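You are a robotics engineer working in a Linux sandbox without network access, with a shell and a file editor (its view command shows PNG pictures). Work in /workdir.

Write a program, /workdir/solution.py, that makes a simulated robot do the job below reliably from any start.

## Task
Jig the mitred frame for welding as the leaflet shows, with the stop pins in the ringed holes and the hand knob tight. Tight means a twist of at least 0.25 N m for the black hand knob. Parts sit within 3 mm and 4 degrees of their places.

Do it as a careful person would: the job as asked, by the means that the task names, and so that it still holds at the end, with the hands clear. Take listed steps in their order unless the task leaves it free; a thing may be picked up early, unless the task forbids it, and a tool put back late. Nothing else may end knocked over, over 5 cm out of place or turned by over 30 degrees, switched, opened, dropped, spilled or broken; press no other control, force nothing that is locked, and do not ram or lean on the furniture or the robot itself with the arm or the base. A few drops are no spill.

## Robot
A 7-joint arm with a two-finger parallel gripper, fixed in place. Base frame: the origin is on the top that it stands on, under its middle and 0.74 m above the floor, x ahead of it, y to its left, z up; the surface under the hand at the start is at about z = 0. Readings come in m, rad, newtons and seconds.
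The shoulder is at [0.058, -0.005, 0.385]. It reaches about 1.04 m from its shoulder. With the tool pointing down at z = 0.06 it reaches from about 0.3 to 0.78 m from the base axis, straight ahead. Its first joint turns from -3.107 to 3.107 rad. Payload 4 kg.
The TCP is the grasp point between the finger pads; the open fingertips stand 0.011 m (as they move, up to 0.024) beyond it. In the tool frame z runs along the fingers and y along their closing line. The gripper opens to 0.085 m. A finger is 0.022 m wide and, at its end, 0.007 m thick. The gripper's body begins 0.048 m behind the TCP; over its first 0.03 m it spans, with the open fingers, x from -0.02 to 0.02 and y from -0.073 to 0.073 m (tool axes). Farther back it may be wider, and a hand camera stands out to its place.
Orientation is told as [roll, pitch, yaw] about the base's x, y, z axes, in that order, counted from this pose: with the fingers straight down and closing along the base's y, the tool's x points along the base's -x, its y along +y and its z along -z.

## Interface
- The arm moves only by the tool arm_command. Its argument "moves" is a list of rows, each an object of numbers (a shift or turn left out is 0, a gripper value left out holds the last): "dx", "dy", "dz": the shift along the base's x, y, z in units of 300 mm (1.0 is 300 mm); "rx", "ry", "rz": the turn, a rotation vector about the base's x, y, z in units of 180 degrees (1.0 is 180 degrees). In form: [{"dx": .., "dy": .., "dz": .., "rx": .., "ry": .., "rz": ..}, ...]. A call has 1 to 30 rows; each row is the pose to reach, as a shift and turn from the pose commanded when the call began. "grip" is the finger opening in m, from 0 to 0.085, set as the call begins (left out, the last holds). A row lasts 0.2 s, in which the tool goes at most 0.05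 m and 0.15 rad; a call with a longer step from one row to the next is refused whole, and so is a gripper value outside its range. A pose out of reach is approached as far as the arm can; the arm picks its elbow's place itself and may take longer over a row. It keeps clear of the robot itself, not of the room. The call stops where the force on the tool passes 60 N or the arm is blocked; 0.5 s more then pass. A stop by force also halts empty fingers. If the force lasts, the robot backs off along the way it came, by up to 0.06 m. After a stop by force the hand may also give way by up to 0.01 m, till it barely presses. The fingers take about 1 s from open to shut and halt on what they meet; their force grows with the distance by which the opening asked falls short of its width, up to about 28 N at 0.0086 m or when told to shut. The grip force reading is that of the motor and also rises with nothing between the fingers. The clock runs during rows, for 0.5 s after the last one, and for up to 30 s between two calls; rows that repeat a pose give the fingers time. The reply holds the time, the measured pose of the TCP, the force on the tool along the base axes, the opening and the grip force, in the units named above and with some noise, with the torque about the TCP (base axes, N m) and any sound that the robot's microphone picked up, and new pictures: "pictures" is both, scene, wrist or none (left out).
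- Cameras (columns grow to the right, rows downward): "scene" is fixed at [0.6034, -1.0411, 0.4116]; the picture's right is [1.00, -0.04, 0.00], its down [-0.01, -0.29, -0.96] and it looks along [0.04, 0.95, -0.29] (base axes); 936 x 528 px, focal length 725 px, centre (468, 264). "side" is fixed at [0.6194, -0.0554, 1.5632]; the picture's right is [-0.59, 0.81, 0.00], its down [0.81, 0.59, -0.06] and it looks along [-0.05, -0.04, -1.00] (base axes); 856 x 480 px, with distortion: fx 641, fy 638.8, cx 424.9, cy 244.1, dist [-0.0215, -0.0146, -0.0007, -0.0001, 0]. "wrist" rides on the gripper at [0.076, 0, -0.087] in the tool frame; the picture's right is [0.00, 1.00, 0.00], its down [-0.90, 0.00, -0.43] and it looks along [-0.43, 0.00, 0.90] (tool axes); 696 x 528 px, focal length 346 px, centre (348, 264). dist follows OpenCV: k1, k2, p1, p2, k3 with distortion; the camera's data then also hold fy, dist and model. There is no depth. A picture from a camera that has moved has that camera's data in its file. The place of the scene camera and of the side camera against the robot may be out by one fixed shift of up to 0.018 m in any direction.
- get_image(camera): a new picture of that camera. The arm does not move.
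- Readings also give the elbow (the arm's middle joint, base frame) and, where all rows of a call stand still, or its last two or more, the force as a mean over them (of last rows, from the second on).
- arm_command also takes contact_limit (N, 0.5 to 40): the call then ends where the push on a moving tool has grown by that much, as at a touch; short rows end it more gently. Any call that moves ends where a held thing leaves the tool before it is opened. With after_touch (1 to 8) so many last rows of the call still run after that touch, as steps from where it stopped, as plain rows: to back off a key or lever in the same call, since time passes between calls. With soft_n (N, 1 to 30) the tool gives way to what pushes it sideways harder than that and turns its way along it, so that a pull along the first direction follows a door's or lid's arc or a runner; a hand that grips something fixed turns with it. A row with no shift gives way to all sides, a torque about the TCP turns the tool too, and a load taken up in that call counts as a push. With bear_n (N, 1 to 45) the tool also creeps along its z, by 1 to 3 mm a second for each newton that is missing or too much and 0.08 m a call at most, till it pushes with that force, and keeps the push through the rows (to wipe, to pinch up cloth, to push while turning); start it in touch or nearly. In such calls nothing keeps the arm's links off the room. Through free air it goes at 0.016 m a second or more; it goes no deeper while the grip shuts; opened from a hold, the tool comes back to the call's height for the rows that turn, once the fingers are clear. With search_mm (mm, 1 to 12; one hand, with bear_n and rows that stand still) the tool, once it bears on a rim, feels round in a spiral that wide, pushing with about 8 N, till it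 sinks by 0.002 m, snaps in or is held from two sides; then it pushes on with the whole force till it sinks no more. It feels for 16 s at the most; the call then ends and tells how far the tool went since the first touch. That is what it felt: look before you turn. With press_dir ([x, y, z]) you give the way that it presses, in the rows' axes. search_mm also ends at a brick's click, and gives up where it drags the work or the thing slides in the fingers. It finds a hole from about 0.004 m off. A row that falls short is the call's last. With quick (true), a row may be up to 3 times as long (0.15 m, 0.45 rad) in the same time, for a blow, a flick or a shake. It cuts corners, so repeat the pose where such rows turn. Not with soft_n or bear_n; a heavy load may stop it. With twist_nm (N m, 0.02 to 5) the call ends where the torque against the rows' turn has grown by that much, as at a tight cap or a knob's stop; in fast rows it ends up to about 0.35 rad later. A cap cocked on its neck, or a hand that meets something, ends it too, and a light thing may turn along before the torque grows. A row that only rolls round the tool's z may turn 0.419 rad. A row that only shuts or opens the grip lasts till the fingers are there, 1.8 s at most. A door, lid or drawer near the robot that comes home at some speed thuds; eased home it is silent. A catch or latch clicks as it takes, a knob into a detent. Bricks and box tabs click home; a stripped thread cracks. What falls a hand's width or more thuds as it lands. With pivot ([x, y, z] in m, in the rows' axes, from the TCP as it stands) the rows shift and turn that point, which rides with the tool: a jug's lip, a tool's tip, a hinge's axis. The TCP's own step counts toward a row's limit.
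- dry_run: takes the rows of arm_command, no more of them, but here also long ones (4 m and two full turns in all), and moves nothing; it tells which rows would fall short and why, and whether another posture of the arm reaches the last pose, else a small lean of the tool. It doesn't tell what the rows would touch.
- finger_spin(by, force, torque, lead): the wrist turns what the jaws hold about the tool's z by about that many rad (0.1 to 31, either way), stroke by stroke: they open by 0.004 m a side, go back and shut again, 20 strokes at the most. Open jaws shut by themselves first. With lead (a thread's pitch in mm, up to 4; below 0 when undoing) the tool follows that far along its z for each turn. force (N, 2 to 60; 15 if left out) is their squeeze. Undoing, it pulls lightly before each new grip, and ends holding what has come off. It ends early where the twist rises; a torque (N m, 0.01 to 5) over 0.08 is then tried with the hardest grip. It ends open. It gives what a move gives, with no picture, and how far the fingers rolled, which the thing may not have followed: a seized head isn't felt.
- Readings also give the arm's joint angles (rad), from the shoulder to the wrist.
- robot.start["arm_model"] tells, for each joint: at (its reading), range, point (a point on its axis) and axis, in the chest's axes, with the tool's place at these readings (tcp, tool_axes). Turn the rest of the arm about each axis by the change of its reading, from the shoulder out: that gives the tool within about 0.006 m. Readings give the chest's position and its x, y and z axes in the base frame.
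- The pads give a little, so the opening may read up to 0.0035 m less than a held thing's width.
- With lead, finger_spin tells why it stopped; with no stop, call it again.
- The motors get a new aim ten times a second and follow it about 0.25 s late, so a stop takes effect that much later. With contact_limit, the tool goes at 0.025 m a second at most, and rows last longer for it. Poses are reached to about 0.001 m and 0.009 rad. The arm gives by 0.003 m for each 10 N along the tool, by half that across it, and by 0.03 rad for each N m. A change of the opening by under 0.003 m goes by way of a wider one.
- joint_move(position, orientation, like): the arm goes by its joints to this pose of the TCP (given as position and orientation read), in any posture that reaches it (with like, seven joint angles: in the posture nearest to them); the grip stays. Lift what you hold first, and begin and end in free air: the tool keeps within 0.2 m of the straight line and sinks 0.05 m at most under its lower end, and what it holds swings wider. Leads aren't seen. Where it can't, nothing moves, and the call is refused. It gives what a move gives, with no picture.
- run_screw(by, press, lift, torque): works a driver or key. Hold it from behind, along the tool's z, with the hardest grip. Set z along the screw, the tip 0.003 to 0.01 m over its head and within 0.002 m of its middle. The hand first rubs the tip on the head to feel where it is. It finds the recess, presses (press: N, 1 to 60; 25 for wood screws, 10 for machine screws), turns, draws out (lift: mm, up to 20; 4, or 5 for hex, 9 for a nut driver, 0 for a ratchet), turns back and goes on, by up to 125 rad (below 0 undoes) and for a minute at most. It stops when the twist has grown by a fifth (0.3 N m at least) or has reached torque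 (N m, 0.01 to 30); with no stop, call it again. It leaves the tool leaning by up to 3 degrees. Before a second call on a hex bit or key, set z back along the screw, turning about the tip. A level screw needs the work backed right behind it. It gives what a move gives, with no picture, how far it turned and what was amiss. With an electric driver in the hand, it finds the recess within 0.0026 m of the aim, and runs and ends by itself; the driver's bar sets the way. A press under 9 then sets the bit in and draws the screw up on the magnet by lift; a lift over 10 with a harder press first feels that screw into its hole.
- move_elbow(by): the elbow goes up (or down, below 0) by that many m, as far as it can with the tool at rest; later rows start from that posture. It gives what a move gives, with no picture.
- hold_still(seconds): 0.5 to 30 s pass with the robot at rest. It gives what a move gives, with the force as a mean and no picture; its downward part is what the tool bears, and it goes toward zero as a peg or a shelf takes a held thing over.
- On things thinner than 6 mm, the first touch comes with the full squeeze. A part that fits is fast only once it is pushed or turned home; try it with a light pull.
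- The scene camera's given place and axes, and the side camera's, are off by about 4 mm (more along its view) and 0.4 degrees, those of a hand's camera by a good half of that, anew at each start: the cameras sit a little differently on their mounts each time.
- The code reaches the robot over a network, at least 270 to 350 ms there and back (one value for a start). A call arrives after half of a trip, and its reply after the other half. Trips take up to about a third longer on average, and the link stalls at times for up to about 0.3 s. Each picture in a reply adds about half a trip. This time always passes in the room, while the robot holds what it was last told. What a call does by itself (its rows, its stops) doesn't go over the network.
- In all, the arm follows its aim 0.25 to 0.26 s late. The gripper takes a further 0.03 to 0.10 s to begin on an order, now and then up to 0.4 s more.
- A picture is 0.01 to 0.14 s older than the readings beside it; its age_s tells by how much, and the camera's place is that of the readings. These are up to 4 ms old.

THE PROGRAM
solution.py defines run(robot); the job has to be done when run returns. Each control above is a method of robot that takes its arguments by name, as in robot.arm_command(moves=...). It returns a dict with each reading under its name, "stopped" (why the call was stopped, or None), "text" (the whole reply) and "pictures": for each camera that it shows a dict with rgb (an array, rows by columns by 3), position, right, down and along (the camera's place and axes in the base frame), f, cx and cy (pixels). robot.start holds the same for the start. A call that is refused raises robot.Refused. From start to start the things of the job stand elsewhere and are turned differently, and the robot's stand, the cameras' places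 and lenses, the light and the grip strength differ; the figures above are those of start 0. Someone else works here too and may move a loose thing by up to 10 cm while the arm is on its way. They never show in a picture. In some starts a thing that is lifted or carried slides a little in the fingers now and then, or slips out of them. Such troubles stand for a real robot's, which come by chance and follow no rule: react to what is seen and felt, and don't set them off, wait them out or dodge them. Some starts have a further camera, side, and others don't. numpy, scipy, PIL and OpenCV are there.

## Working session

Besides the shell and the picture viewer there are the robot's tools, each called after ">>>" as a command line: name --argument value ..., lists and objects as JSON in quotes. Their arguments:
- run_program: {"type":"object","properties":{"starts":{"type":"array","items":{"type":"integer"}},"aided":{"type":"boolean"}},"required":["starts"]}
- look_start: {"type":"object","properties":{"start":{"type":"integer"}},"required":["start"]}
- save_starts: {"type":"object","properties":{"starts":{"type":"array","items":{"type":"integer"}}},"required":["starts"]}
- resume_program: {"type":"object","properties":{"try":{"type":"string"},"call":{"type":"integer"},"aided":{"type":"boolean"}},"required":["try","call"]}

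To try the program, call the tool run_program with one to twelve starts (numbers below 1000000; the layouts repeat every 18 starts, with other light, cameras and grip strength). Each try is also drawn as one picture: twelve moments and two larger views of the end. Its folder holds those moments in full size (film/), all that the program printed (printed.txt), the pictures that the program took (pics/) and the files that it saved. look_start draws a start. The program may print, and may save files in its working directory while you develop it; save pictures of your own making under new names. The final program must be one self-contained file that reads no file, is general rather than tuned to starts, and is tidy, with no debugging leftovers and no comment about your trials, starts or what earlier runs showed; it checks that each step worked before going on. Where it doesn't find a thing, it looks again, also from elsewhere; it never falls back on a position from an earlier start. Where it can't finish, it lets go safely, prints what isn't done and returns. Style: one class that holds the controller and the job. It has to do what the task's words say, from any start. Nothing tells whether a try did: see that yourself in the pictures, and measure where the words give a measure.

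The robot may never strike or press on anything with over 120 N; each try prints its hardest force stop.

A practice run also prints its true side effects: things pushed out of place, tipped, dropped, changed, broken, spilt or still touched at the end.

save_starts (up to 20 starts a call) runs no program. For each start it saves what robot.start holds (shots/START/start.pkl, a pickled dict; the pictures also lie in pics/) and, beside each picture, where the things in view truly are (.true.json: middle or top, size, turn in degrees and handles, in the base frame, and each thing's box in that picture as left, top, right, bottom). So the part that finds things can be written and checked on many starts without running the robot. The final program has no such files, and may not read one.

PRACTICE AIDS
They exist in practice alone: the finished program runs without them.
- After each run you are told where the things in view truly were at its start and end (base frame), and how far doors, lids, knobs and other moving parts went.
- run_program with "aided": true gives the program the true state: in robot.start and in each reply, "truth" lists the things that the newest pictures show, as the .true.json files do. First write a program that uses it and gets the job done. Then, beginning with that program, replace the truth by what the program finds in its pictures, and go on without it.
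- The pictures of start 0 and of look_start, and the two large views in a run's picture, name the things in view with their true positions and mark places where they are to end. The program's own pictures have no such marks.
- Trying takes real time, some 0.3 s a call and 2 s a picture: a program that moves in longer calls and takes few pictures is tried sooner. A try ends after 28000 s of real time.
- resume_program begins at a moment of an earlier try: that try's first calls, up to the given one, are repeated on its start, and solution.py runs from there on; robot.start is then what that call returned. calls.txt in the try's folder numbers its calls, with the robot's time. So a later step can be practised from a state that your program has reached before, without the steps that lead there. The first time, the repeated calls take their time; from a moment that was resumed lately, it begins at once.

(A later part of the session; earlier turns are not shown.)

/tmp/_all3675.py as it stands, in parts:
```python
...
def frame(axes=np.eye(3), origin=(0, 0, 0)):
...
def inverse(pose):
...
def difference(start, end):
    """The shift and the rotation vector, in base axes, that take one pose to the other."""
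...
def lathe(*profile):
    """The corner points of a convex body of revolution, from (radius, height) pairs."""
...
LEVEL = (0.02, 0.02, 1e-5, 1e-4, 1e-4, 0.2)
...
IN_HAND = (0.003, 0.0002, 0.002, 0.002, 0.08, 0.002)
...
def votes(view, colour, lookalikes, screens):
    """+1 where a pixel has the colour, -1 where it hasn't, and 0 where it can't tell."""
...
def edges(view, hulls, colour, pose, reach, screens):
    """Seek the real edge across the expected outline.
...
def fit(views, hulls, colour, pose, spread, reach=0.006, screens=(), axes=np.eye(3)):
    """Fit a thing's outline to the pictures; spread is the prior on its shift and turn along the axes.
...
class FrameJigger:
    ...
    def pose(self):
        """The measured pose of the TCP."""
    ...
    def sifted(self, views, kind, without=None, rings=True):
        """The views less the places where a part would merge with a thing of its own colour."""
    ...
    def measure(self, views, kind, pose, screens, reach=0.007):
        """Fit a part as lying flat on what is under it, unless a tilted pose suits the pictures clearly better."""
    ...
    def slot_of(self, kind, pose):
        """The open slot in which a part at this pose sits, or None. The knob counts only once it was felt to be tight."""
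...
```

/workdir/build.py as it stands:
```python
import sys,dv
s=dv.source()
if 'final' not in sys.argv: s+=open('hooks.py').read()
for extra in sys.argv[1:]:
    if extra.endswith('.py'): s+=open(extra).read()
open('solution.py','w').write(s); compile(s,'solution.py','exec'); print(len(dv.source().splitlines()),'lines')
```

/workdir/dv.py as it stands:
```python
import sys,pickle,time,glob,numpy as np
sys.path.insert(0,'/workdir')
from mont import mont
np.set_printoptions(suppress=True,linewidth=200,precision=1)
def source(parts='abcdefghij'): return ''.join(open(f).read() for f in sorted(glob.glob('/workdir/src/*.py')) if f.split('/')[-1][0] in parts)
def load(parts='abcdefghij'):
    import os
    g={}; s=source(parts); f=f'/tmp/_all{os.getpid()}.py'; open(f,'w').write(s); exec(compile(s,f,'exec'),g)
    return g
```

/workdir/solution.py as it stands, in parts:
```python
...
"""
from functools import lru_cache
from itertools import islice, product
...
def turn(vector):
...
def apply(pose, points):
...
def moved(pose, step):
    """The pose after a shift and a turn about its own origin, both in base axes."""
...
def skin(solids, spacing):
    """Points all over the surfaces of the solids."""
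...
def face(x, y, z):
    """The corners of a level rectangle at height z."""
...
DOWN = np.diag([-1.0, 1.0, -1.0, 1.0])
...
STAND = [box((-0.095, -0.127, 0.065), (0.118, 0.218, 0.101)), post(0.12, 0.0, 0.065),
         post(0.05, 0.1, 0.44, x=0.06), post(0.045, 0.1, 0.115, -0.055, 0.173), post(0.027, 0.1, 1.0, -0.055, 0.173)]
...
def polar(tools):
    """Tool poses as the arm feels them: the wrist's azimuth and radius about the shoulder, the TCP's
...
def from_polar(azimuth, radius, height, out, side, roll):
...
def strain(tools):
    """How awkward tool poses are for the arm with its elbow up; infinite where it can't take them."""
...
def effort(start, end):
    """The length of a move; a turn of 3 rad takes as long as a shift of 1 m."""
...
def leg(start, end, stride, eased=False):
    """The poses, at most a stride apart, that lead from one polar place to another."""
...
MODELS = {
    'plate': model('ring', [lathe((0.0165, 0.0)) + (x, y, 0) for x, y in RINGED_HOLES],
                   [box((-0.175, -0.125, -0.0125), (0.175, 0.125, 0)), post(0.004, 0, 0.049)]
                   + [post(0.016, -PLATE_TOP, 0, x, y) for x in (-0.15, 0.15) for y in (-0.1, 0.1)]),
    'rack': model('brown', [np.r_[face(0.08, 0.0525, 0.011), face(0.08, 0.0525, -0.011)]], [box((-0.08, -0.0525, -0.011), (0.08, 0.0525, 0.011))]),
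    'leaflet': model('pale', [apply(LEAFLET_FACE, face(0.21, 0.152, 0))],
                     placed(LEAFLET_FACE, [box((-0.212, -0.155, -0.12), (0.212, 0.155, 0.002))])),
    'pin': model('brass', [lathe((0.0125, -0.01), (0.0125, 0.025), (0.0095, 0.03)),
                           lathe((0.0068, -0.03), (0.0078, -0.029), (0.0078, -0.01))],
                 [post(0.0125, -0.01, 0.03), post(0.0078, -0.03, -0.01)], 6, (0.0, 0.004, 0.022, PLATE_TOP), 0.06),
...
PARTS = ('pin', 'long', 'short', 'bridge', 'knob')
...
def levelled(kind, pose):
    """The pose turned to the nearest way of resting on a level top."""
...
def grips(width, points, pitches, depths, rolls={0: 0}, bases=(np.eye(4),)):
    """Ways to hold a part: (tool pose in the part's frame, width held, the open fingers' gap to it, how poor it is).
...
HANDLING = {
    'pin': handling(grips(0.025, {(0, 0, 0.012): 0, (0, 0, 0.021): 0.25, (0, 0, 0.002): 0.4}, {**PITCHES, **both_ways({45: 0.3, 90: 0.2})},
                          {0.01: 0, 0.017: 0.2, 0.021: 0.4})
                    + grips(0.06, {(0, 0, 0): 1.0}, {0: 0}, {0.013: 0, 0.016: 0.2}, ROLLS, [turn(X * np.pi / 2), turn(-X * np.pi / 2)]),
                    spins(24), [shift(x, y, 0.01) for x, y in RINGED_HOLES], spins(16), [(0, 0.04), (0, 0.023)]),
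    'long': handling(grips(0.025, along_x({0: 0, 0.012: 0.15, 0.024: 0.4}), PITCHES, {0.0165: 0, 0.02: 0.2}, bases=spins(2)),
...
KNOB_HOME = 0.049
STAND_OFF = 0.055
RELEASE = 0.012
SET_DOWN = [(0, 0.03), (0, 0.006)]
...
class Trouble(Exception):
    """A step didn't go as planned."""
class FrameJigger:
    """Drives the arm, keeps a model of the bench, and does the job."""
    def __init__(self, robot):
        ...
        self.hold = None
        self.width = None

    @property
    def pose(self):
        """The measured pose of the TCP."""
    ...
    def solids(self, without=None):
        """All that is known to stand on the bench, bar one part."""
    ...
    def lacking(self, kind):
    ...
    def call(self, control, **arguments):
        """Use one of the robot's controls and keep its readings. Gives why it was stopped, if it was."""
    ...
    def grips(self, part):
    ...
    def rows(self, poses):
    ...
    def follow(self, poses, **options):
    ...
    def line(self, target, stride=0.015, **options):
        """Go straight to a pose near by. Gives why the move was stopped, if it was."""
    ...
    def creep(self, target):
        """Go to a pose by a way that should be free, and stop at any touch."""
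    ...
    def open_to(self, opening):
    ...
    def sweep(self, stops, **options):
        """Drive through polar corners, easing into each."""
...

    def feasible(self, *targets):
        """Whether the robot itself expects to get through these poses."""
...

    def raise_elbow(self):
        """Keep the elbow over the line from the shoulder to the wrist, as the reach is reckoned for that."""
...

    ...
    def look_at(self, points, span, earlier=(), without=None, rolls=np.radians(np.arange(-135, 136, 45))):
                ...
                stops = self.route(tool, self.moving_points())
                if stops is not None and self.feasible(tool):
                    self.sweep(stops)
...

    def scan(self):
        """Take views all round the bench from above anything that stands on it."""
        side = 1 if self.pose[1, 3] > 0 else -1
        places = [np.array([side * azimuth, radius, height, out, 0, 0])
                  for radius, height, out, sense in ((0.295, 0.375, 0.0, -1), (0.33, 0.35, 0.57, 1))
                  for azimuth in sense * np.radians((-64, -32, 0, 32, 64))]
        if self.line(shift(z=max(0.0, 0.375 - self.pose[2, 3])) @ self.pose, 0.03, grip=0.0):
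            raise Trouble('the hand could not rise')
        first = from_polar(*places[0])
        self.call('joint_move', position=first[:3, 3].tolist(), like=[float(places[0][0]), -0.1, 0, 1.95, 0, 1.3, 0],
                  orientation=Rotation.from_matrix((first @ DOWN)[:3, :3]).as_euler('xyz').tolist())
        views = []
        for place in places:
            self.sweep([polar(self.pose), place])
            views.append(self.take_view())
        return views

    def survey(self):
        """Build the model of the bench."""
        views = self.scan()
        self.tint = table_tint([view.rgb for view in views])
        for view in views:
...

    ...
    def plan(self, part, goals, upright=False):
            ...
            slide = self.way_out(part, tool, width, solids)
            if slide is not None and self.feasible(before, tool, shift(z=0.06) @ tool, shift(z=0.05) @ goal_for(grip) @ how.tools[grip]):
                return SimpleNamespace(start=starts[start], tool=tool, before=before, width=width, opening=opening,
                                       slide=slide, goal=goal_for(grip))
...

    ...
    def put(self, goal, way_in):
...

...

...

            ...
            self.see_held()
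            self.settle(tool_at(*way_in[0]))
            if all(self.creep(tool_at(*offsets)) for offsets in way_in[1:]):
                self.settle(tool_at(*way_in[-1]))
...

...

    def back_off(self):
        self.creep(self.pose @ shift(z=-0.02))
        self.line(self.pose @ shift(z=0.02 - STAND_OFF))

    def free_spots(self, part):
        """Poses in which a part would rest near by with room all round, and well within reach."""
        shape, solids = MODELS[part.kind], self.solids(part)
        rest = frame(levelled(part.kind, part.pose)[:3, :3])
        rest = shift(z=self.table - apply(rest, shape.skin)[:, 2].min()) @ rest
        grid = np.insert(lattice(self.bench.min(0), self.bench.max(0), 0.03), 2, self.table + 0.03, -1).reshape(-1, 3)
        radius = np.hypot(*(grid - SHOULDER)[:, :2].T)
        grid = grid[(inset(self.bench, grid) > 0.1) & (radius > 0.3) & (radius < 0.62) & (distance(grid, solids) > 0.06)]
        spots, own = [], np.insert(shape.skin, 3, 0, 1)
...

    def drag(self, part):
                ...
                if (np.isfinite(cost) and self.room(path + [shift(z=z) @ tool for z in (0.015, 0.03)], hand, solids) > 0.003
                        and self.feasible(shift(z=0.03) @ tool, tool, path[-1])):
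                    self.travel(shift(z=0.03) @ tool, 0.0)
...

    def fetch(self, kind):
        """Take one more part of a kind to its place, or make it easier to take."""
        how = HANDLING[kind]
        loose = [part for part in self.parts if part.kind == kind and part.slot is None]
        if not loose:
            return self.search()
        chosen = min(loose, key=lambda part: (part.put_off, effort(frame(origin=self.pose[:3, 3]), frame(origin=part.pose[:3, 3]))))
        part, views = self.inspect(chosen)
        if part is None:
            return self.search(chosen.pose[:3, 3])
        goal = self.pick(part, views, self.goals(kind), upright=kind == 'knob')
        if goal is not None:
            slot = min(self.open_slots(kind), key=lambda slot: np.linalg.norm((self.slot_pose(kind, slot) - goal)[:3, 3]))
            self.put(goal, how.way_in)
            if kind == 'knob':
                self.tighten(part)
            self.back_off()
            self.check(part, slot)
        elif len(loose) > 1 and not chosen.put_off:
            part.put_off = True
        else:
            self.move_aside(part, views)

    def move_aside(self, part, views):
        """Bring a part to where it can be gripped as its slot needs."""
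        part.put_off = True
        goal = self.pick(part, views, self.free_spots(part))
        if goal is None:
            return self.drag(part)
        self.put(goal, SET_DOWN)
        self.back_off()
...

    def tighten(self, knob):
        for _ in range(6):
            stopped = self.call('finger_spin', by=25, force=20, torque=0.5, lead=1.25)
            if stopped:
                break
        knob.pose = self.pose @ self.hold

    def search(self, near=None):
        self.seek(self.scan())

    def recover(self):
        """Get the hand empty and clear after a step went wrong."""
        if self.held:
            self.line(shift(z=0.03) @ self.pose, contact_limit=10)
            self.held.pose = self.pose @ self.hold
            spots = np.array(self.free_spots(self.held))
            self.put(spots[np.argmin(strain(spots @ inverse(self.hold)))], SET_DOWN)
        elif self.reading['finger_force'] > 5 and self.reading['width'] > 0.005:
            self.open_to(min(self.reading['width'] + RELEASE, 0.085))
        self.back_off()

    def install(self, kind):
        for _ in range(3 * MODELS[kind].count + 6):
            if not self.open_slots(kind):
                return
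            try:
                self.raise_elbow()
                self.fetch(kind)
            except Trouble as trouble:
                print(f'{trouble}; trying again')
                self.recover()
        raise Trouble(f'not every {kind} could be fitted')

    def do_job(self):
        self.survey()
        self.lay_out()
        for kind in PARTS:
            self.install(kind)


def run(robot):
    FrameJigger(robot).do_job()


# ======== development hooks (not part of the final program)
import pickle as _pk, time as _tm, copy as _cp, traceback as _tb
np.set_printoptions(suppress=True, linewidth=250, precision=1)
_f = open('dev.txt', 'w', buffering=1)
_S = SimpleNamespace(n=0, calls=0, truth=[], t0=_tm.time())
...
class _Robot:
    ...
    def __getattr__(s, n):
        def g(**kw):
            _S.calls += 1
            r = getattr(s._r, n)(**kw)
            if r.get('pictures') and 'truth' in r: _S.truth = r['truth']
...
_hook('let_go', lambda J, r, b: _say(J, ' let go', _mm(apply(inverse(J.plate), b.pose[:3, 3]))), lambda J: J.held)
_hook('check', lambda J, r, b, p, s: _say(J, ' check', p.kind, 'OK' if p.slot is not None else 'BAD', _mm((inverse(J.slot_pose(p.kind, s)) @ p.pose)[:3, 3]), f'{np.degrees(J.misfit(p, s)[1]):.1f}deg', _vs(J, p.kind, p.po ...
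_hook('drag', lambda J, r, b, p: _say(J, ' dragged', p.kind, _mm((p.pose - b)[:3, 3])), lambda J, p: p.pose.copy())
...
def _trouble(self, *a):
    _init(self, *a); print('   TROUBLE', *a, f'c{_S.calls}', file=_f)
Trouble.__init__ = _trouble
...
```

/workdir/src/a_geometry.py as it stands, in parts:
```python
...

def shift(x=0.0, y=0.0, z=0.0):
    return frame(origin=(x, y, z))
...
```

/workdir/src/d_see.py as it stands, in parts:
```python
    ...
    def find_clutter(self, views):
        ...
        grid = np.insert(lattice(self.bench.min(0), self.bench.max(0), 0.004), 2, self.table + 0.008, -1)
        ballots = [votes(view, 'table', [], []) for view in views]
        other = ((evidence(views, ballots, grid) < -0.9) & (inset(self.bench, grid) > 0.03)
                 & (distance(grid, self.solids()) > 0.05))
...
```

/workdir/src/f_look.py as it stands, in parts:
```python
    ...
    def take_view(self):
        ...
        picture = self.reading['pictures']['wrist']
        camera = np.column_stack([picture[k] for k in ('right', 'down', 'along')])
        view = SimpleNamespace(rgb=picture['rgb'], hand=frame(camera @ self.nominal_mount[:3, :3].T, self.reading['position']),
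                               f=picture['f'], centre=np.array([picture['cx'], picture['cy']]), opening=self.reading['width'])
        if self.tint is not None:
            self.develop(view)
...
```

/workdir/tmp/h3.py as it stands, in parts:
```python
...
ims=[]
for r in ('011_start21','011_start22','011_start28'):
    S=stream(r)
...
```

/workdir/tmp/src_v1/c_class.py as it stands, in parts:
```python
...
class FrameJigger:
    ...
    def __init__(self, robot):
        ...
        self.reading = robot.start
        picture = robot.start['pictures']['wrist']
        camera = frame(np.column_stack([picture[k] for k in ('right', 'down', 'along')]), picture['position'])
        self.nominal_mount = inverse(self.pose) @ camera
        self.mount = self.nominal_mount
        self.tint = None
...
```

View /workdir/tmp/m.jpg

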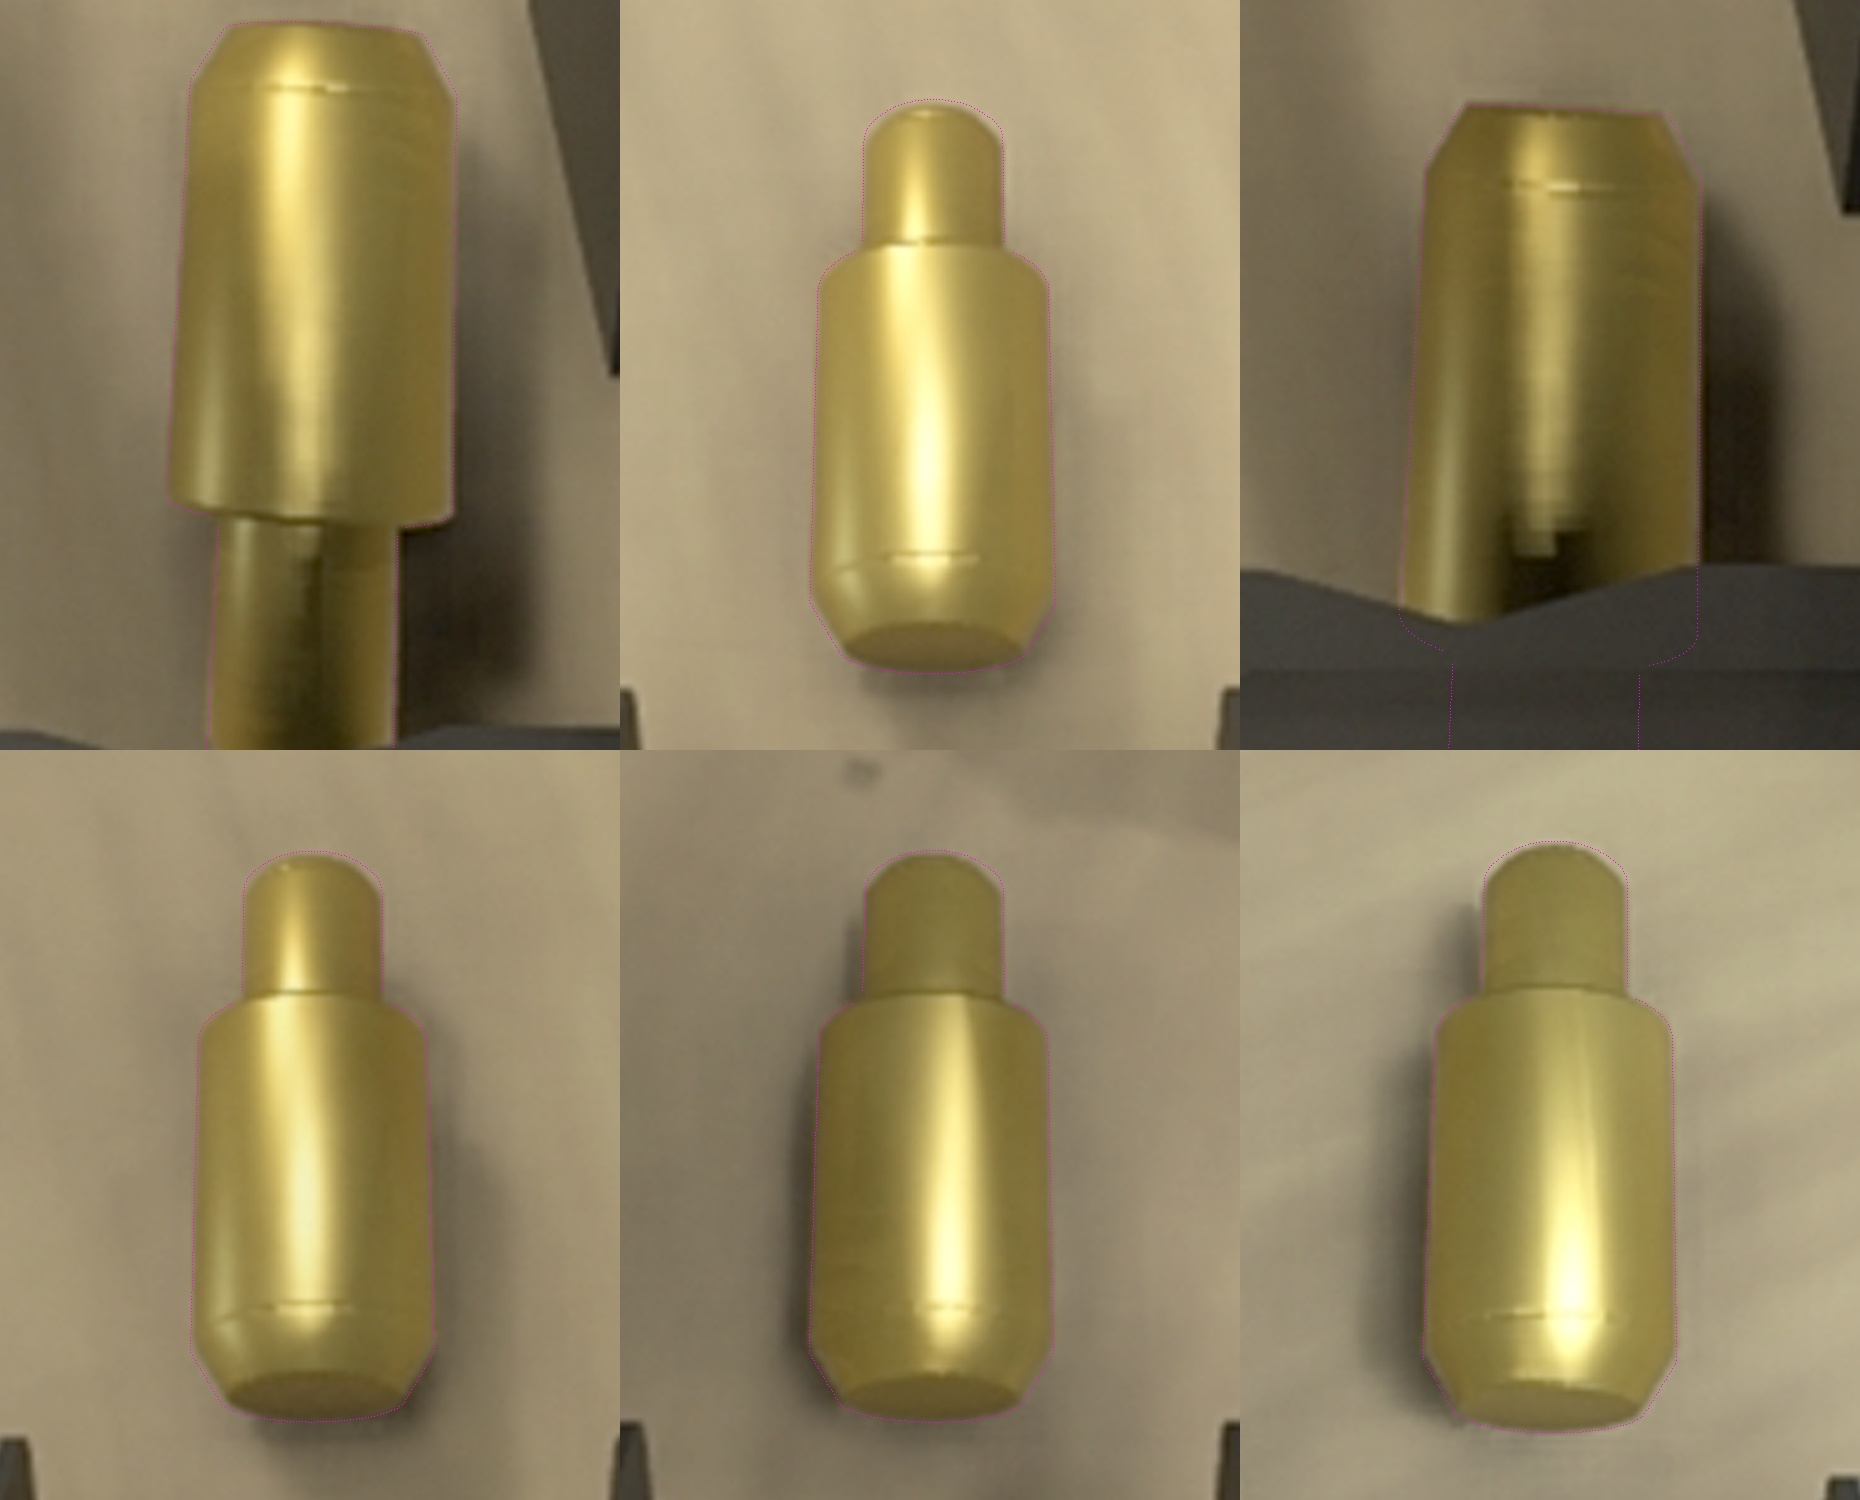

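```bash
cd /workdir; python3 - <<'E'
import sys; sys.path.insert(0,'/workdir/tmp')
from ed import *
sub(A,'''def shift(x=0.0''','''def camera_frame(picture):
    """The pose of the camera that took a picture."""
    axes = Rotation.from_matrix(np.column_stack([picture[k] for k in ('right', 'down', 'along')]))
    return frame(axes.as_matrix(), picture['position'])


def shift(x=0.0''')
sub(C,"""        picture = robot.start['pictures']['wrist']
        camera = frame(np.column_stack([picture[k] for k in ('right', 'down', 'along')]), picture['position'])
        self.nominal_mount = inverse(self.pose) @ camera
""","""        self.nominal_mount = inverse(self.pose) @ camera_frame(robot.start['pictures']['wrist'])
""")
sub(F,"""        camera = np.column_stack([picture[k] for k in ('right', 'down', 'along')])
        view = SimpleNamespace(rgb=picture['rgb'], hand=frame(camera @ self.nominal_mount[:3, :3].T, self.reading['position']),
                               f=picture['f'], centre=np.array([picture['cx'], picture['cy']]), opening=self.reading['width'])
""","""        view = SimpleNamespace(rgb=picture['rgb'], hand=camera_frame(picture) @ inverse(self.nominal_mount), f=picture['f'],
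                               centre=np.array([picture['cx'], picture['cy']]), opening=self.reading['width'])
""")
E
cat runs/011_start21/pics/005_wrist.json; cat > tmp/h4.py <<'E'
from vw import *
G=dv.load(); globals().update(G)
from scipy.optimize import minimize
D=[]
for r,n in (('011_start22',78),('011_start22',102),('011_start22',109),('011_start28',38)):
    it=stream(r)[n-1]; J=state(G,it); v=view(G,r,it,J)
    p=min((p for p in J.parts if p.kind=='pin' and abs(p.pose[2,2])<0.1),key=lambda p:np.linalg.norm((J.pose-p.pose)[:3,3]))
    D.append((v,J.measure([v],'pin',p.pose,[])[0],LEVEL,np.eye(3)))
for r,n in (('011_start21',18),('011_start22',18),('011_start28',18),('011_start28',96),('011_start28',39)):
    it=stream(r)[n-1]; J=state(G,it); v=view(G,r,it,J)
    D.append((v,v.hand@J.hold,(0.003,0.0005,0.002,1e-4,1e-4,1e-4),v.hand[:3,:3]))
def hulls(a): return [lathe((a[0],-0.01),(a[0],a[1]),(a[2],0.03)),lathe((a[3],-0.03),(a[5],a[4]),(a[5],-0.01))]
def cost(a):
    h=hulls(a/1000); c=0
    for v,p,s,ax in D:
        q=fit([v],h,'brass',p,s,0.003,(),ax)[0]; _,_,m,g,_=edges(v,h,'brass',q,0.0015,())
        c+=np.mean(np.log1p((np.nan_to_num(m/g,nan=3)/0.5)**2))
    return c/len(D)
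a=np.array([12.5,24,9,5.3,-27.5,7.7]); print(cost(np.array([12.5,25,9.5,6.8,-29,7.8])),cost(a))
for step in (0.5,0.25,0.12):
  for rep in range(2):
    for i in range(6):
        o=[a+step*s*np.eye(6)[i] for s in (-1,0,1)]; c=[cost(x) for x in o]; a=o[int(np.argmin(c))]
  print(a.round(2).tolist(),min(c))
h=hulls(a/1000)
for v,p,s,ax in D[4:]:
    q,sh,_=fit([v],h,'brass',p,IN_HAND,0.005,(),ax); d=difference(p,q); print(d[:3]@ax*1000,np.degrees(d[3:]@ax),round(sh,2))
E
python3 tmp/h4.py
```

```text
{"position": [0.2217, 0.3335, 0.462], "right": [0.8992, -0.4375, 0.0005], "down": [-0.3949, -0.8113, 0.4311], "along": [-0.1883, -0.3878, -0.9023], "f": 346.4, "cx": 348.0, "cy": 264.0, "age_s": 0.031}0.6562338374783222 0.4682928130403828
[12.5, 24.0, 9.0, 5.8, -28.5, 7.7] 0.4351441137447179
[12.5, 24.0, 9.0, 5.8, -28.25, 7.7] 0.4223035412229521
[12.5, 23.88, 9.0, 5.92, -28.37, 7.7] 0.41181919566859104
[-0.7 -0.   1.3] [-0.  -0.1  0. ] 0.89
[-0.5  0.1  0.5] [ 0.  0. -0.] 0.86
[0.  0.2 0.5] [0.  0.2 0. ] 0.89
[-0.7  0.2 -0.2] [-0.  -1.3  0. ] 1.0
[-0.4  0.3  0.4] [-0.  -0.4  0. ] 0.99
```

```bash
cd /workdir; cat > tmp/e4.py <<'E'
from ed import *
sub(A,"""[lathe((0.0125, -0.01), (0.0125, 0.025), (0.0095, 0.03)),
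                           lathe((0.0068, -0.03), (0.0078, -0.029), (0.0078, -0.01))],""","""[lathe((0.0125, -0.01), (0.0125, 0.024), (0.009, 0.03)),
                           lathe((0.0058, -0.03), (0.0077, -0.0283), (0.0077, -0.01))],""")
sub(C,"        self.width = None\n","        self.width = None\n        self.engaged = False\n        self.scans = 0\n")
method(E_,'settle','''
    def settle(self, target, tolerance=0.0007):
        """Trim away the arm's tracking error."""
        for gain in (1.0, 0.8, 0.7, 0.6, 0.6):
            error = difference(self.pose, target)
            if np.linalg.norm(error * (1, 1, 0.5, 0.06, 0.06, 0.08)) < tolerance:
                return
            self.follow([moved(self.pose, gain * error)] * 2)
''')
method(E_,'feasible','''
    def feasible(self, stops):
        """Whether the robot itself expects to get through these polar places."""
        poses = [pose for a, b in zip([polar(self.pose), *stops], stops) if np.abs(a - b).max() > 1e-4 for pose in leg(a, b, 0.12)]
        try:
            return not poses or 'would fall short' not in self.robot.dry_run(moves=self.rows(poses[:30]))
        except self.robot.Refused:
            return True
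''')
method(E_,'raise_elbow','''
    def unwind(self, place):
        """Rise over everything and go by the joints to a high polar place, with the elbow up and the wrist unturned."""
        rise = polar(self.pose)
        rise[2] = place[2]
        rise[1], rise[3:5] = np.clip(rise[1], 0.26, 0.6), rise[3:5] * (rise[3] > 0)
        self.line(shift(z=np.clip(0.2 - self.pose[2, 3], 0, 0.1)) @ self.pose, 0.03)
        with suppress(Trouble):
            self.sweep([polar(self.pose), rise], grip=0.0)
        pose = from_polar(*place)
        if self.call('joint_move', position=pose[:3, 3].tolist(), like=[float(place[0]), 0.1, 0, 1.9, 0, 1.1, 0],
                     orientation=Rotation.from_matrix((pose @ DOWN)[:3, :3]).as_euler('xyz').tolist()):
            raise Trouble('the arm could not unwind')

    def keep_posture(self):
        """Keep the elbow up and the wrist unturned, as the reach is reckoned for that."""
        if abs(np.prod(np.sin(self.reading['joint angles'][1:3]))) > 0.2:
            self.call('move_elbow', by=0.2)
        joints = self.reading['joint angles']
        if abs(joints[4]) > 1.9 or abs(joints[2]) > 1.6:
            self.unwind([np.clip(polar(self.pose)[0], -1.1, 1.1), 0.34, 0.375, 0, 0, 0])
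''')
sub(A,"from functools import","from contextlib import suppress\nfrom functools import")
sub(F,"if stops is not None and self.feasible(tool):","if stops is not None and self.feasible(stops):")
method(F,'scan','''
    def scan(self):
        """Take views all round the bench from above anything that stands on it, each time from other places."""
        side = 1 if self.pose[1, 3] > 0 else -1
        azimuths = np.radians((-48, -16, 16, 48) if self.scans % 2 else (-64, -32, 0, 32, 64))
        rings = ((0.42, 0.375, -0.15), (0.46, 0.375, 0.45)) if self.scans % 2 else ((0.305, 0.375, 0.0), (0.33, 0.35, 0.57))
        places = [np.array([sense * side * azimuth, *ring[:2], ring[2], 0, 0])
                  for ring, sense in zip(rings, (-1, 1)) for azimuth in azimuths]
        self.scans += 1
        self.unwind(places[0])
        views = []
        for place in places:
            self.sweep([polar(self.pose), place])
            views.append(self.take_view())
        return views
''')
sub(G,"""            if slide is not None and self.feasible(before, tool, shift(z=0.06) @ tool, shift(z=0.05) @ goal_for(grip) @ how.tools[grip]):
""","""            way = [before, tool, shift(z=0.08) @ tool, shift(z=0.06) @ goal_for(grip) @ how.tools[grip], goal_for(grip) @ how.tools[grip]]
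            if slide is not None and self.feasible(polar(np.array(way))):
""")
sub(G,"self.feasible(shift(z=0.03) @ tool, tool, path[-1])","self.feasible(polar(np.array([shift(z=0.03) @ tool, tool, path[-1]])))")
method(G,'pick','''
    def reach_for(self, part, views, goals, upright=False):
        """Put the open fingers round a part so that it can be taken to one of the goals. Gives the plan, or None."""
        plan = self.plan(part, goals, upright)
        if plan is None:
            return None
        self.travel(plan.before, plan.opening)
        view = self.take_view()
        pose = self.measure(self.sifted(views + [view], part.kind, part), part.kind, part.pose, self.solids(part), 0.004)[0]
        share, seen = self.support([view], part.kind, part.pose, part)
        if share < 0.75 and seen > 0.2 or np.linalg.norm((pose - part.pose)[:3, 3]) > 0.006:
            raise Trouble(f'the {part.kind} is no longer where it was')
        part.pose = pose
        plan = self.plan(part, goals, upright)
        if plan is None:
            return None
        self.failures.append(plan.tool)
        if effort(self.pose, plan.before) > 0.004 or abs(self.reading['width'] - plan.opening) > 0.002:
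            self.travel(plan.before, plan.opening)
        self.settle(plan.before, (plan.opening - plan.width) / 6)
        self.engaged = True
        if not self.creep(plan.tool):
            raise Trouble(f'the fingers met something on the way to the {part.kind}')
        self.settle(plan.tool)
        self.hold, self.width = inverse(plan.tool) @ plan.start, plan.width
        self.hold[[0, 2], 3] = (inverse(self.pose) @ plan.start)[[0, 2], 3]
        return plan

    def pick(self, part, views, goals, upright=False):
        """Grip and lift a part so that it can be taken to one of the goals. Gives that goal, or None if no grip suits."""
        plan = self.reach_for(part, views, goals, upright)
        if plan is None:
            return None
        self.follow([self.pose], grip=0.0)
        if not self.grips(part):
            raise Trouble(f'the fingers did not close on the {part.kind}')
        self.held, part.slot = part, None
        if plan.slide.any():
            self.creep(shift(*plan.slide) @ shift(z=0.001) @ self.pose)
        if not self.creep(shift(z=0.021) @ self.pose):
            raise Trouble(f'the {part.kind} caught on something')
        self.line(shift(z=0.04) @ self.pose)
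        self.failures.pop()
        return plan.goal
''')
sub(G,"            self.settle(tool_at(*way_in[0]))\n","            self.settle(tool_at(*way_in[0]), 0.0015)\n")
method(G,'back_off','''
    def back_off(self):
        self.engaged = False
        self.creep(self.pose @ shift(z=-0.02))
        self.line(self.pose @ shift(z=0.02 - STAND_OFF))
''')
sub(G,"""        rest = frame(levelled(part.kind, part.pose)[:3, :3])
        rest = shift(z=self.table - apply(rest, shape.skin)[:, 2].min()) @ rest
""","""        rest = frame(levelled(part.kind, part.pose)[:3, :3])
        if part.kind == 'pin' and rest[2, 2] < 0:
            rest = turn(Y * np.pi / 2)
        rest = shift(z=self.table - apply(rest, shape.skin)[:, 2].min()) @ rest
""")
method(G,'fetch','''
    def fetch(self, kind):
        """Take one more part of a kind to its place, or make it easier to take."""
        loose = [part for part in self.parts if part.kind == kind and part.slot is None]
        if not loose:
            return self.search()
        chosen = min(loose, key=lambda part: (part.put_off, part.pose[2, 3] < self.plate[2, 3],
                                              np.linalg.norm((part.pose - self.pose)[:3, 3])))
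        part, views = self.inspect(chosen)
        if part is None or part.slot is not None:
            return
        if kind == 'knob' and self.on_stud(part):
            if self.reach_for(part, views, [part.pose], True) is None:
                raise Trouble('the knob is out of reach')
            return self.tighten(part)
        goal = self.pick(part, views, self.goals(kind), upright=kind == 'knob')
        if goal is None:
            part.put_off = True
            if chosen.put_off or len(loose) == 1:
                self.move_aside(part, views)
            return
        self.put(goal, HANDLING[kind].way_in)
        if kind == 'knob':
            return self.tighten(part)
        self.back_off()
        slot = self.slot_of(kind, goal)
        part.pose, part.slot = goal, slot
        if kind != 'pin':
            self.check(part)
''')
method(G,'check','''
    def check(self, part):
        """Look closely at a fitted part, and count it as loose unless it sits in its slot."""
        shape = MODELS[part.kind]
        views = [self.look_at(apply(part.pose, np.vstack(shape.hulls)), 0.17 + 0.25 * np.ptp(shape.skin[:, 0]), (), part)]
        part.pose, share, _ = fit(self.sifted(views, part.kind, part), shape.hulls, shape.colour, part.pose, LEVEL, 0.005, self.solids(part))
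        part.share = share
        part.slot = None
        if share > 0.5:
            part.slot = self.slot_of(part.kind, part.pose)

    def verify(self):
        """Look over all that is fitted, and count as loose what doesn't sit in its slot."""
        views = [self.look_at(apply(self.plate, face(0.15, 0.1, 0.02)), 0.29)]
        for part in [part for part in self.parts if part.slot is not None and part.kind != 'knob']:
            shape = MODELS[part.kind]
            pose, share, _ = fit(self.sifted(views, part.kind, part), shape.hulls, shape.colour, part.pose, LEVEL, 0.005, self.solids(part))
            off = np.linalg.norm((pose - self.slot_pose(part.kind, part.slot))[:3, 3])
            self.noted(part, pose, share, off, self.support(views, part.kind, pose, part))
            if share < 0.5 or off > 0.003:
                self.inspect(part)

    def noted(self, *a):
        pass

    def on_stud(self, knob):
        place = apply(inverse(self.plate), knob.pose[:3, 3])
        return np.hypot(*place[:2]) < 0.004 and place[2] > KNOB_HOME - 0.006
''')
method(G,'tighten','''
    def tighten(self, knob):
        """Run the knob, which stands between the open fingers, down the stud until it is tight."""
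        for _ in range(6):
            stopped = self.call('finger_spin', by=25, force=20, torque=0.5, lead=1.25)
            if stopped:
                break
        knob.pose = self.pose @ self.hold
        self.back_off()
        if 'twist' not in (stopped or '') or abs(knob.pose[2, 3] - self.plate[2, 3] - KNOB_HOME) > 0.005:
            raise Trouble('the knob did not come tight')
        knob.pose, knob.slot = self.plate @ shift(z=KNOB_HOME), 0
''')
method(G,'recover','''
    def recover(self):
        """Get the hand empty and clear, and find what was dropped."""
        if self.held:
            self.line(shift(z=0.03) @ self.pose, contact_limit=10)
            self.see_held()
            self.held.pose = self.pose @ self.hold
            spots = np.array(self.free_spots(self.held))
            self.put(spots[np.argmin(strain(spots @ inverse(self.hold)))], SET_DOWN)
        elif self.engaged and self.reading['finger_force'] > 5:
            self.open_to(min(self.reading['width'] + RELEASE, 0.085))
        if self.engaged:
            self.back_off()
        for part in [part for part in self.parts if part.lost]:
            self.inspect(part)
        self.keep_posture()

    def attempt(self, step, *arguments):
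        """Carry out a step, anew after any trouble."""
        for _ in range(TRIES):
            try:
                self.recover()
                return step(*arguments)
            except Trouble as trouble:
                print(f'{trouble}; trying again')
        raise Trouble('a step kept going wrong')
''')
method(G,'install','')
method(G,'do_job','''
    def do_job(self):
        self.attempt(self.survey)
        self.attempt(self.lay_out)
        kind = PARTS[0]
        for _ in range(STEPS):
            if self.open_slots(kind):
                self.attempt(self.fetch, kind)
                continue
            self.attempt(self.verify)
            kind = next(filter(self.open_slots, PARTS), None)
            if kind is None:
                return
        raise Trouble('too many steps were needed')
''')
open(A,'a').write('TRIES, STEPS = 7, 50\n')
sub(F,"""        views = self.scan()
        self.tint =""","""        self.parts, self.fixtures = [], {'stand': STAND}
        views = self.scan()
        self.tint =""")
sub(H,"""_hook('check', lambda J, r, b, p, s: _say(J, ' check', p.kind, 'OK' if p.slot is not None else 'BAD', _mm((inverse(J.slot_pose(p.kind, s)) @ p.pose)[:3, 3]), f'{np.degrees(J.misfit(p, s)[1]):.1f}deg', _vs(J, p.kind, p.pose)))""",
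"""_hook('check', lambda J, r, b, p: _say(J, ' check', p.kind, 'OK' if p.slot is not None else 'BAD', _mm((inverse(b) @ p.pose)[:3, 3]), f'q{p.share:.2f}', _vs(J, p.kind, p.pose)), lambda J, p: p.pose.copy())
_hook('noted', lambda J, r, b, p, pose, q, off, s: (q < 0.7 or off > 0.0018) and _say(J, ' verify', p.kind, f'q{q:.2f} off{off * 1000:.1f} s{s[0]:.2f}', _vs(J, p.kind, pose)))
_hook('verify', lambda J, r, b: _say(J, 'verified', [len(J.open_slots(k)) for k in PARTS]))
_hook('search', lambda J, r, b: _say(J, 'searched; lacks', [k for k in PARTS if J.lacking(k)]))
_hook('unwind', lambda J, r, b, p: _say(J, ' unwound', b), lambda J, p: J.reading['joint angles'])
class _Abort(Exception): pass
_LIMIT = SimpleNamespace(troubles=5, time=1500, seen=0)
def _guard(J):
    if _LIMIT.seen > _LIMIT.troubles or J.reading['time_s'] > _LIMIT.time: raise _Abort('dev abort')
    with open('steps.pkl', 'ab') as f:
        _pk.dump((_S.calls, J.reading['time_s'], {k: x for k, x in vars(J).items() if k not in ('robot', 'reading')}), f)
_hook('recover', lambda J, r, b: None, _guard)""")
sub(H,"    _init(self, *a); print","    _LIMIT.seen += 1; _init(self, *a); print")
sub(H,"_S.calls += 1\n","_S.calls += 1\n")
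E
cd tmp; python3 e4.py; cd ..; python3 build.py; python3 -m pyflakes solution.py 2>/dev/null | head; grep -c . runs/011_start21/calls.txt; grep dry_run runs/011_start21/calls.txt | head -3; tail -5 runs/011_start21/calls.txt
```

```text
1406 lines
718
23 48.8 s dry_run
26 56.4 s dry_run
29 62.7 s dry_run
714 1370.7 s arm_command
715 1372.0 s arm_command
716 1373.5 s arm_command
717 1375.1 s arm_command
718 1376.5 s arm_command
```

```bash
cd /workdir; cat > build.py <<'E'
import sys,dv
s=dv.source()
if 'final' not in sys.argv: s+=open('hooks.py').read()
for extra in sys.argv[1:]:
    if extra.endswith('.py'): s+=open(extra).read()
    if ':' in extra:
        run,call=extra.split(':')
        s+=f'''
def _resume(J):
    f = open('/workdir/runs/{run}/steps.pkl', 'rb')
    while True:
        calls, t, state = _pk.load(f)
        if calls == {call}: break
    vars(J).update(state); _S.calls += calls; _LIMIT.time += t
FrameJigger.survey = lambda J: None
FrameJigger.lay_out = lambda J: None
_init0 = FrameJigger.__init__
def _init1(J, robot):
    if 'wrist' not in (robot.start.get('pictures') or {{}}):
        robot.start = robot.arm_command(moves=[{{}}], pictures='wrist')
    _init0(J, robot); _resume(J)
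FrameJigger.__init__ = _init1
'''
open('solution.py','w').write(s); compile(s,'solution.py','exec'); print(len(dv.source().splitlines()),'lines')
E
python3 build.py; grep -n "def " src/g_job.py src/f_look.py src/e_move.py src/d_see.py | sed 's/.*def //' | tr '\n' ' '; cat > tmp/s1.py <<'E'
from vw import *
import time
G=dv.load(); globals().update(G)
for r in sys.argv[1:]:
    S=stream(r); J=state(G,S[14]); J.parts=[]; J.fixtures.pop('cradle',0); J.fixtures.pop('rack',0); J.held=None
    V=[view(G,r,it,J) for it in S[:14]]; T=[t for it in S[:14] for t in it[5]]
    t0=time.time(); J.find_rack(V); J.seek(V); J.find_clutter(V)
    o=[]
    for p in J.parts:
        t=min([t for t in T if p.kind in t['name']],key=lambda t:np.linalg.norm(t['centre']-p.pose[:3,3]),default=None)
        o.append(f"{p.kind} e{np.linalg.norm(p.pose[:3,3]-t['centre'])*1000:.1f} t{np.degrees(np.arccos(min(1,p.pose[2,2]))):.0f}/{t['tilt']} q{p.share:.2f}" if t else p.kind)
    print(r,f'{time.time()-t0:.1f}s',len(o),o,list(J.fixtures),[(s[0][:2,3].round(2).tolist(),(s[1]*1000).round().tolist()) for s in J.fixtures['clutter']])
E
python3 tmp/s1.py 011_start21 011_start22 011_start28
```

```text
1406 lines
fits(self, tool, opening, solids, ways): way_out(self, part, tool, width, solids): grip_costs(self, kind, poses, goals, upright): plan(self, part, goals, upright=False): goal_for(grip): reach_for(self, part, views, goals, upright=False): pick(self, part, views, goals, upright=False): put(self, goal, way_in): tool_at(outward, up): standing_proud(): let_go(self): back_off(self): free_spots(self, part): drag(self, part): slot_pose(self, kind, slot): open_slots(self, kind): goals(self, kind): slot_of(self, kind, pose): fetch(self, kind): move_aside(self, part, views): lay_out(self): check(self, part):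 verify(self): noted(self, *a): on_stud(self, knob): tighten(self, knob): recover(self): attempt(self, step, *arguments): do_job(self): run(robot): take_view(self): look_at(self, points, span, earlier=(), without=None, rolls=np.radians(np.arange(-135, 136, 45))): scan(self): survey(self): forget(self, part): forget_missing(self, views): inspect(self, part): search(self): see_held(self): call(self, control, **arguments): grips(self, part): rows(self, poses): follow(self, poses, **options): line(self, target, stride=0.015, **options): settle(self, target, tolerance=0.0007): creep(self, target): open_to(self, opening): moving_points(self, opening=None): room(self, poses, points, solids): route(self, target, points): sweep(self, stops, **options): drive(self, poses, **options): travel(self, target, opening=None): feasible(self, stops): unwind(self, place): keep_posture(self): located(self, without=None): solids(self, without=None): develop(self, view): find_plate(self, views): calibrate(self, views): find_leaflet(self, views): find_bench(self, views): lookalikes(self, colour, without=None, rings=True): sifted(self, views, kind, without=None, rings=True): ballots(self, views, colour): measure(self, views, kind, pose, screens, reach=0.007): lacking(self, kind): candidates(self, views, ballots, kind, near): seek(self, views, near=None, guesses=()): support(self, views, kind, pose, without=None): find_rack(self, views): find_clutter(self, views): 011_start21 13.9s 12 ['pin e0.6 t0/0 q0.99', 'pin e0.6 t0/0 q0.97', 'pin e1.2 t0/0 q0.95', 'pin e0.8 t0/0 q0.94', 'pin e0.9 t0/0 q0.93', 'pin e1.1 t0/0 q0.83', 'long e1.7 t0/0 q0.85', 'long e1.0 t0/0 q0.84', 'short e1.0 t0/0 q0.87', 'short e0.3 t0/0 q0.79', 'bridge e1.1 t0/0 q0.98', 'knob e1.6 t0/0 q0.69'] ['stand', 'plate', 'leaflet',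 'wall', 'rack', 'cradle', 'clutter'] [([0.3, 0.65], [16.0, 75.0, 11.0])]
011_start22 13.1s 12 ['pin e0.4 t0/0 q0.99', 'pin e0.6 t0/0 q0.96', 'pin e0.8 t0/0 q0.96', 'pin e0.4 t0/0 q0.95', 'pin e0.6 t0/0 q0.93', 'pin e1.1 t0/0 q0.91', 'long e1.9 t0/0 q0.89', 'long e0.7 t0/0 q0.86', 'short e1.3 t0/0 q0.91', 'short e1.2 t0/0 q0.87', 'bridge e0.6 t0/0 q0.99', 'knob e0.6 t0/0 q0.58'] ['stand', 'plate', 'leaflet', 'wall', 'rack', 'cradle', 'clutter'] [([0.01, 0.18], [20.0, 68.0, 11.0]), ([0.67, 0.75], [80.0, 16.0, 11.0])]
011_start28 15.7s 12 ['pin e0.8 t0/0 q0.99', 'pin e0.5 t0/0 q0.95', 'pin e0.6 t0/0 q0.95', 'pin e0.8 t0/0 q0.92', 'pin e0.5 t0/0 q0.87', 'pin e0.5 t0/0 q0.85', 'long e1.1 t0/0 q0.89', 'long e1.1 t0/0 q0.87', 'short e1.1 t0/0 q0.92', 'short e1.0 t0/0 q0.89', 'bridge e0.7 t0/0 q0.98', 'knob e1.3 t0/0 q0.64'] ['stand', 'plate', 'leaflet', 'wall', 'rack', 'cradle', 'clutter'] [([0.01, 0.18], [19.0, 69.0, 11.0]), ([0.67, 0.74], [79.0, 16.0, 11.0])]
```

```bash
cd /workdir; cat > tmp/e5.py <<'E'
from ed import *
sub(D,"""        ballots = [votes(view, 'table', [], []) for view in views]
""","""        ballots = [votes(view, 'table', [], STAND) for view in views]
""")
E
(cd tmp; python3 e5.py); python3 build.py
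```

```text
1406 lines
```

>>> run_program --starts '[21,22]' --aided true

```text
start 21: the program ran to its end; ended at 1542 s after 812 calls; force stops 0; side effects: none; picture: runs/012_start21/film.png
truly, at the start (base frame, m): stop pin middle [0.351, 0.302, 0.03], turned 64.0 degrees; stop pin middle [0.308, 0.335, 0.03], turned 111.0 degrees; stop pin middle [0.398, 0.452, 0.03], turned 68.0 degrees; stop pin middle [0.309, 0.478, 0.03], turned 57.0 degrees; stop pin middle [0.44, 0.288, 0.03], turned 178.0 degrees; stop pin middle [0.342, 0.403, 0.03], turned 63.0 degrees; long mitred tube middle [0.705, -0.033, 0.013], turned -129.0 degrees; long mitred tube middle [0.838, -0.131, 0.013], turned -169.0 degrees; short mitred tube middle [0.421, -0.177, 0.013], turned -154.0 degrees; short mitred tube middle [0.566, -0.3, 0.013], turned 153.0 degrees; red clamp bridge middle [0.085, 0.269, 0.017], turned -45.0 degrees; black hand knob middle [0.186, 0.471, 0.014], turned 174.0 degrees; fixture leaflet middle [0.626, 0.306, 0.133], turned -47.0 degrees; marker pen middle [0.304, 0.644, 0.009], turned -60.0 degrees
truly, at the end (base frame, m): stop pin middle [0.527, 0.074, 0.052], turned 14.0 degrees; stop pin middle [0.386, 0.216, 0.052], turned 83.0 degrees; stop pin middle [0.279, 0.18, 0.052], turned -19.0 degrees; stop pin middle [0.243, 0.074, 0.052], turned 34.0 degrees; stop pin middle [0.491, -0.032, 0.052], turned 147.0 degrees; stop pin middle [0.567, -0.16, 0.013], turned 3.0 degrees; long mitred tube middle [0.331, 0.022, 0.055], turned 135.0 degrees; long mitred tube middle [0.438, 0.126, 0.055], turned -45.0 degrees; short mitred tube middle [0.421, -0.177, 0.013], turned -154.0 degrees; short mitred tube middle [0.566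, -0.3, 0.013], turned 153.0 degrees; red clamp bridge middle [0.085, 0.269, 0.017], turned -45.0 degrees; black hand knob middle [0.186, 0.471, 0.014], turned 174.0 degrees
the long would not go down; trying again
arm_command was refused: row 1 steps farther than a row can; nothing moved; trying again
EXC <run_path>._Abort: dev abort

start 22: the program ran to its end; ended at 1043 s after 461 calls; force stops 0; side effects: fx long1 is still touched; picture: runs/012_start22/film.png
truly, at the start (base frame, m): stop pin middle [0.565, 0.502, 0.03], turned -23.0 degrees; stop pin middle [0.354, 0.729, 0.03], turned -151.0 degrees; stop pin middle [0.491, 0.234, 0.03], turned -106.0 degrees; stop pin middle [0.228, 0.469, 0.03], turned -19.0 degrees; stop pin middle [0.28, 0.486, 0.03], turned -144.0 degrees; stop pin middle [0.474, 0.442, 0.03], turned 111.0 degrees; long mitred tube middle [0.305, -0.08, 0.013], turned -3.0 degrees; long mitred tube middle [0.205, -0.21, 0.013], turned 157.0 degrees; short mitred tube middle [0.256, 0.072, 0.013], turned 164.0 degrees; short mitred tube middle [0.369, -0.013, 0.013], turned 1.0 degrees; red clamp bridge middle [0.25, 0.63, 0.017], turned -90.0 degrees; black hand knob middle [0.122, 0.365, 0.014], turned 144.0 degrees; fixture leaflet middle [0.642, 0.231, 0.133], turned -92.0 degrees
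truly, at the end (base frame, m): stop pin middle [0.325, 0.13, 0.052], turned -42.0 degrees; stop pin middle [0.224, 0.181, 0.052], turned -56.0 degrees; stop pin middle [0.325, 0.43, 0.052], turned -74.0 degrees; stop pin middle [0.425, 0.38, 0.052], turned -62.0 degrees; stop pin middle [0.425, 0.18, 0.052], turned 177.0 degrees; stop pin middle [0.224, 0.38, 0.052], turned 147.0 degrees; long mitred tube middle [0.061, 0.584, 0.035], turned 90.0 degrees; long mitred tube middle [0.205, -0.21, 0.013], turned 157.0 degrees; short mitred tube middle [0.256, 0.072, 0.013], turned 164.0 degrees; short mitred tube middle [0.369, -0.013, 0.013], turned 1.0 degrees; red clamp bridge middle [0.25, 0.63, 0.017], turned -90.0 degrees; black hand knob middle [0.122, 0.365, 0.014], turned 144.0 degrees
the long would not go down; trying again
the long would not go down; trying again
the long would not go down; trying again
the long would not go down; trying again
the long would not go down; trying again
the long would not go down; trying again
EXC <run_path>._Abort: dev abort
```

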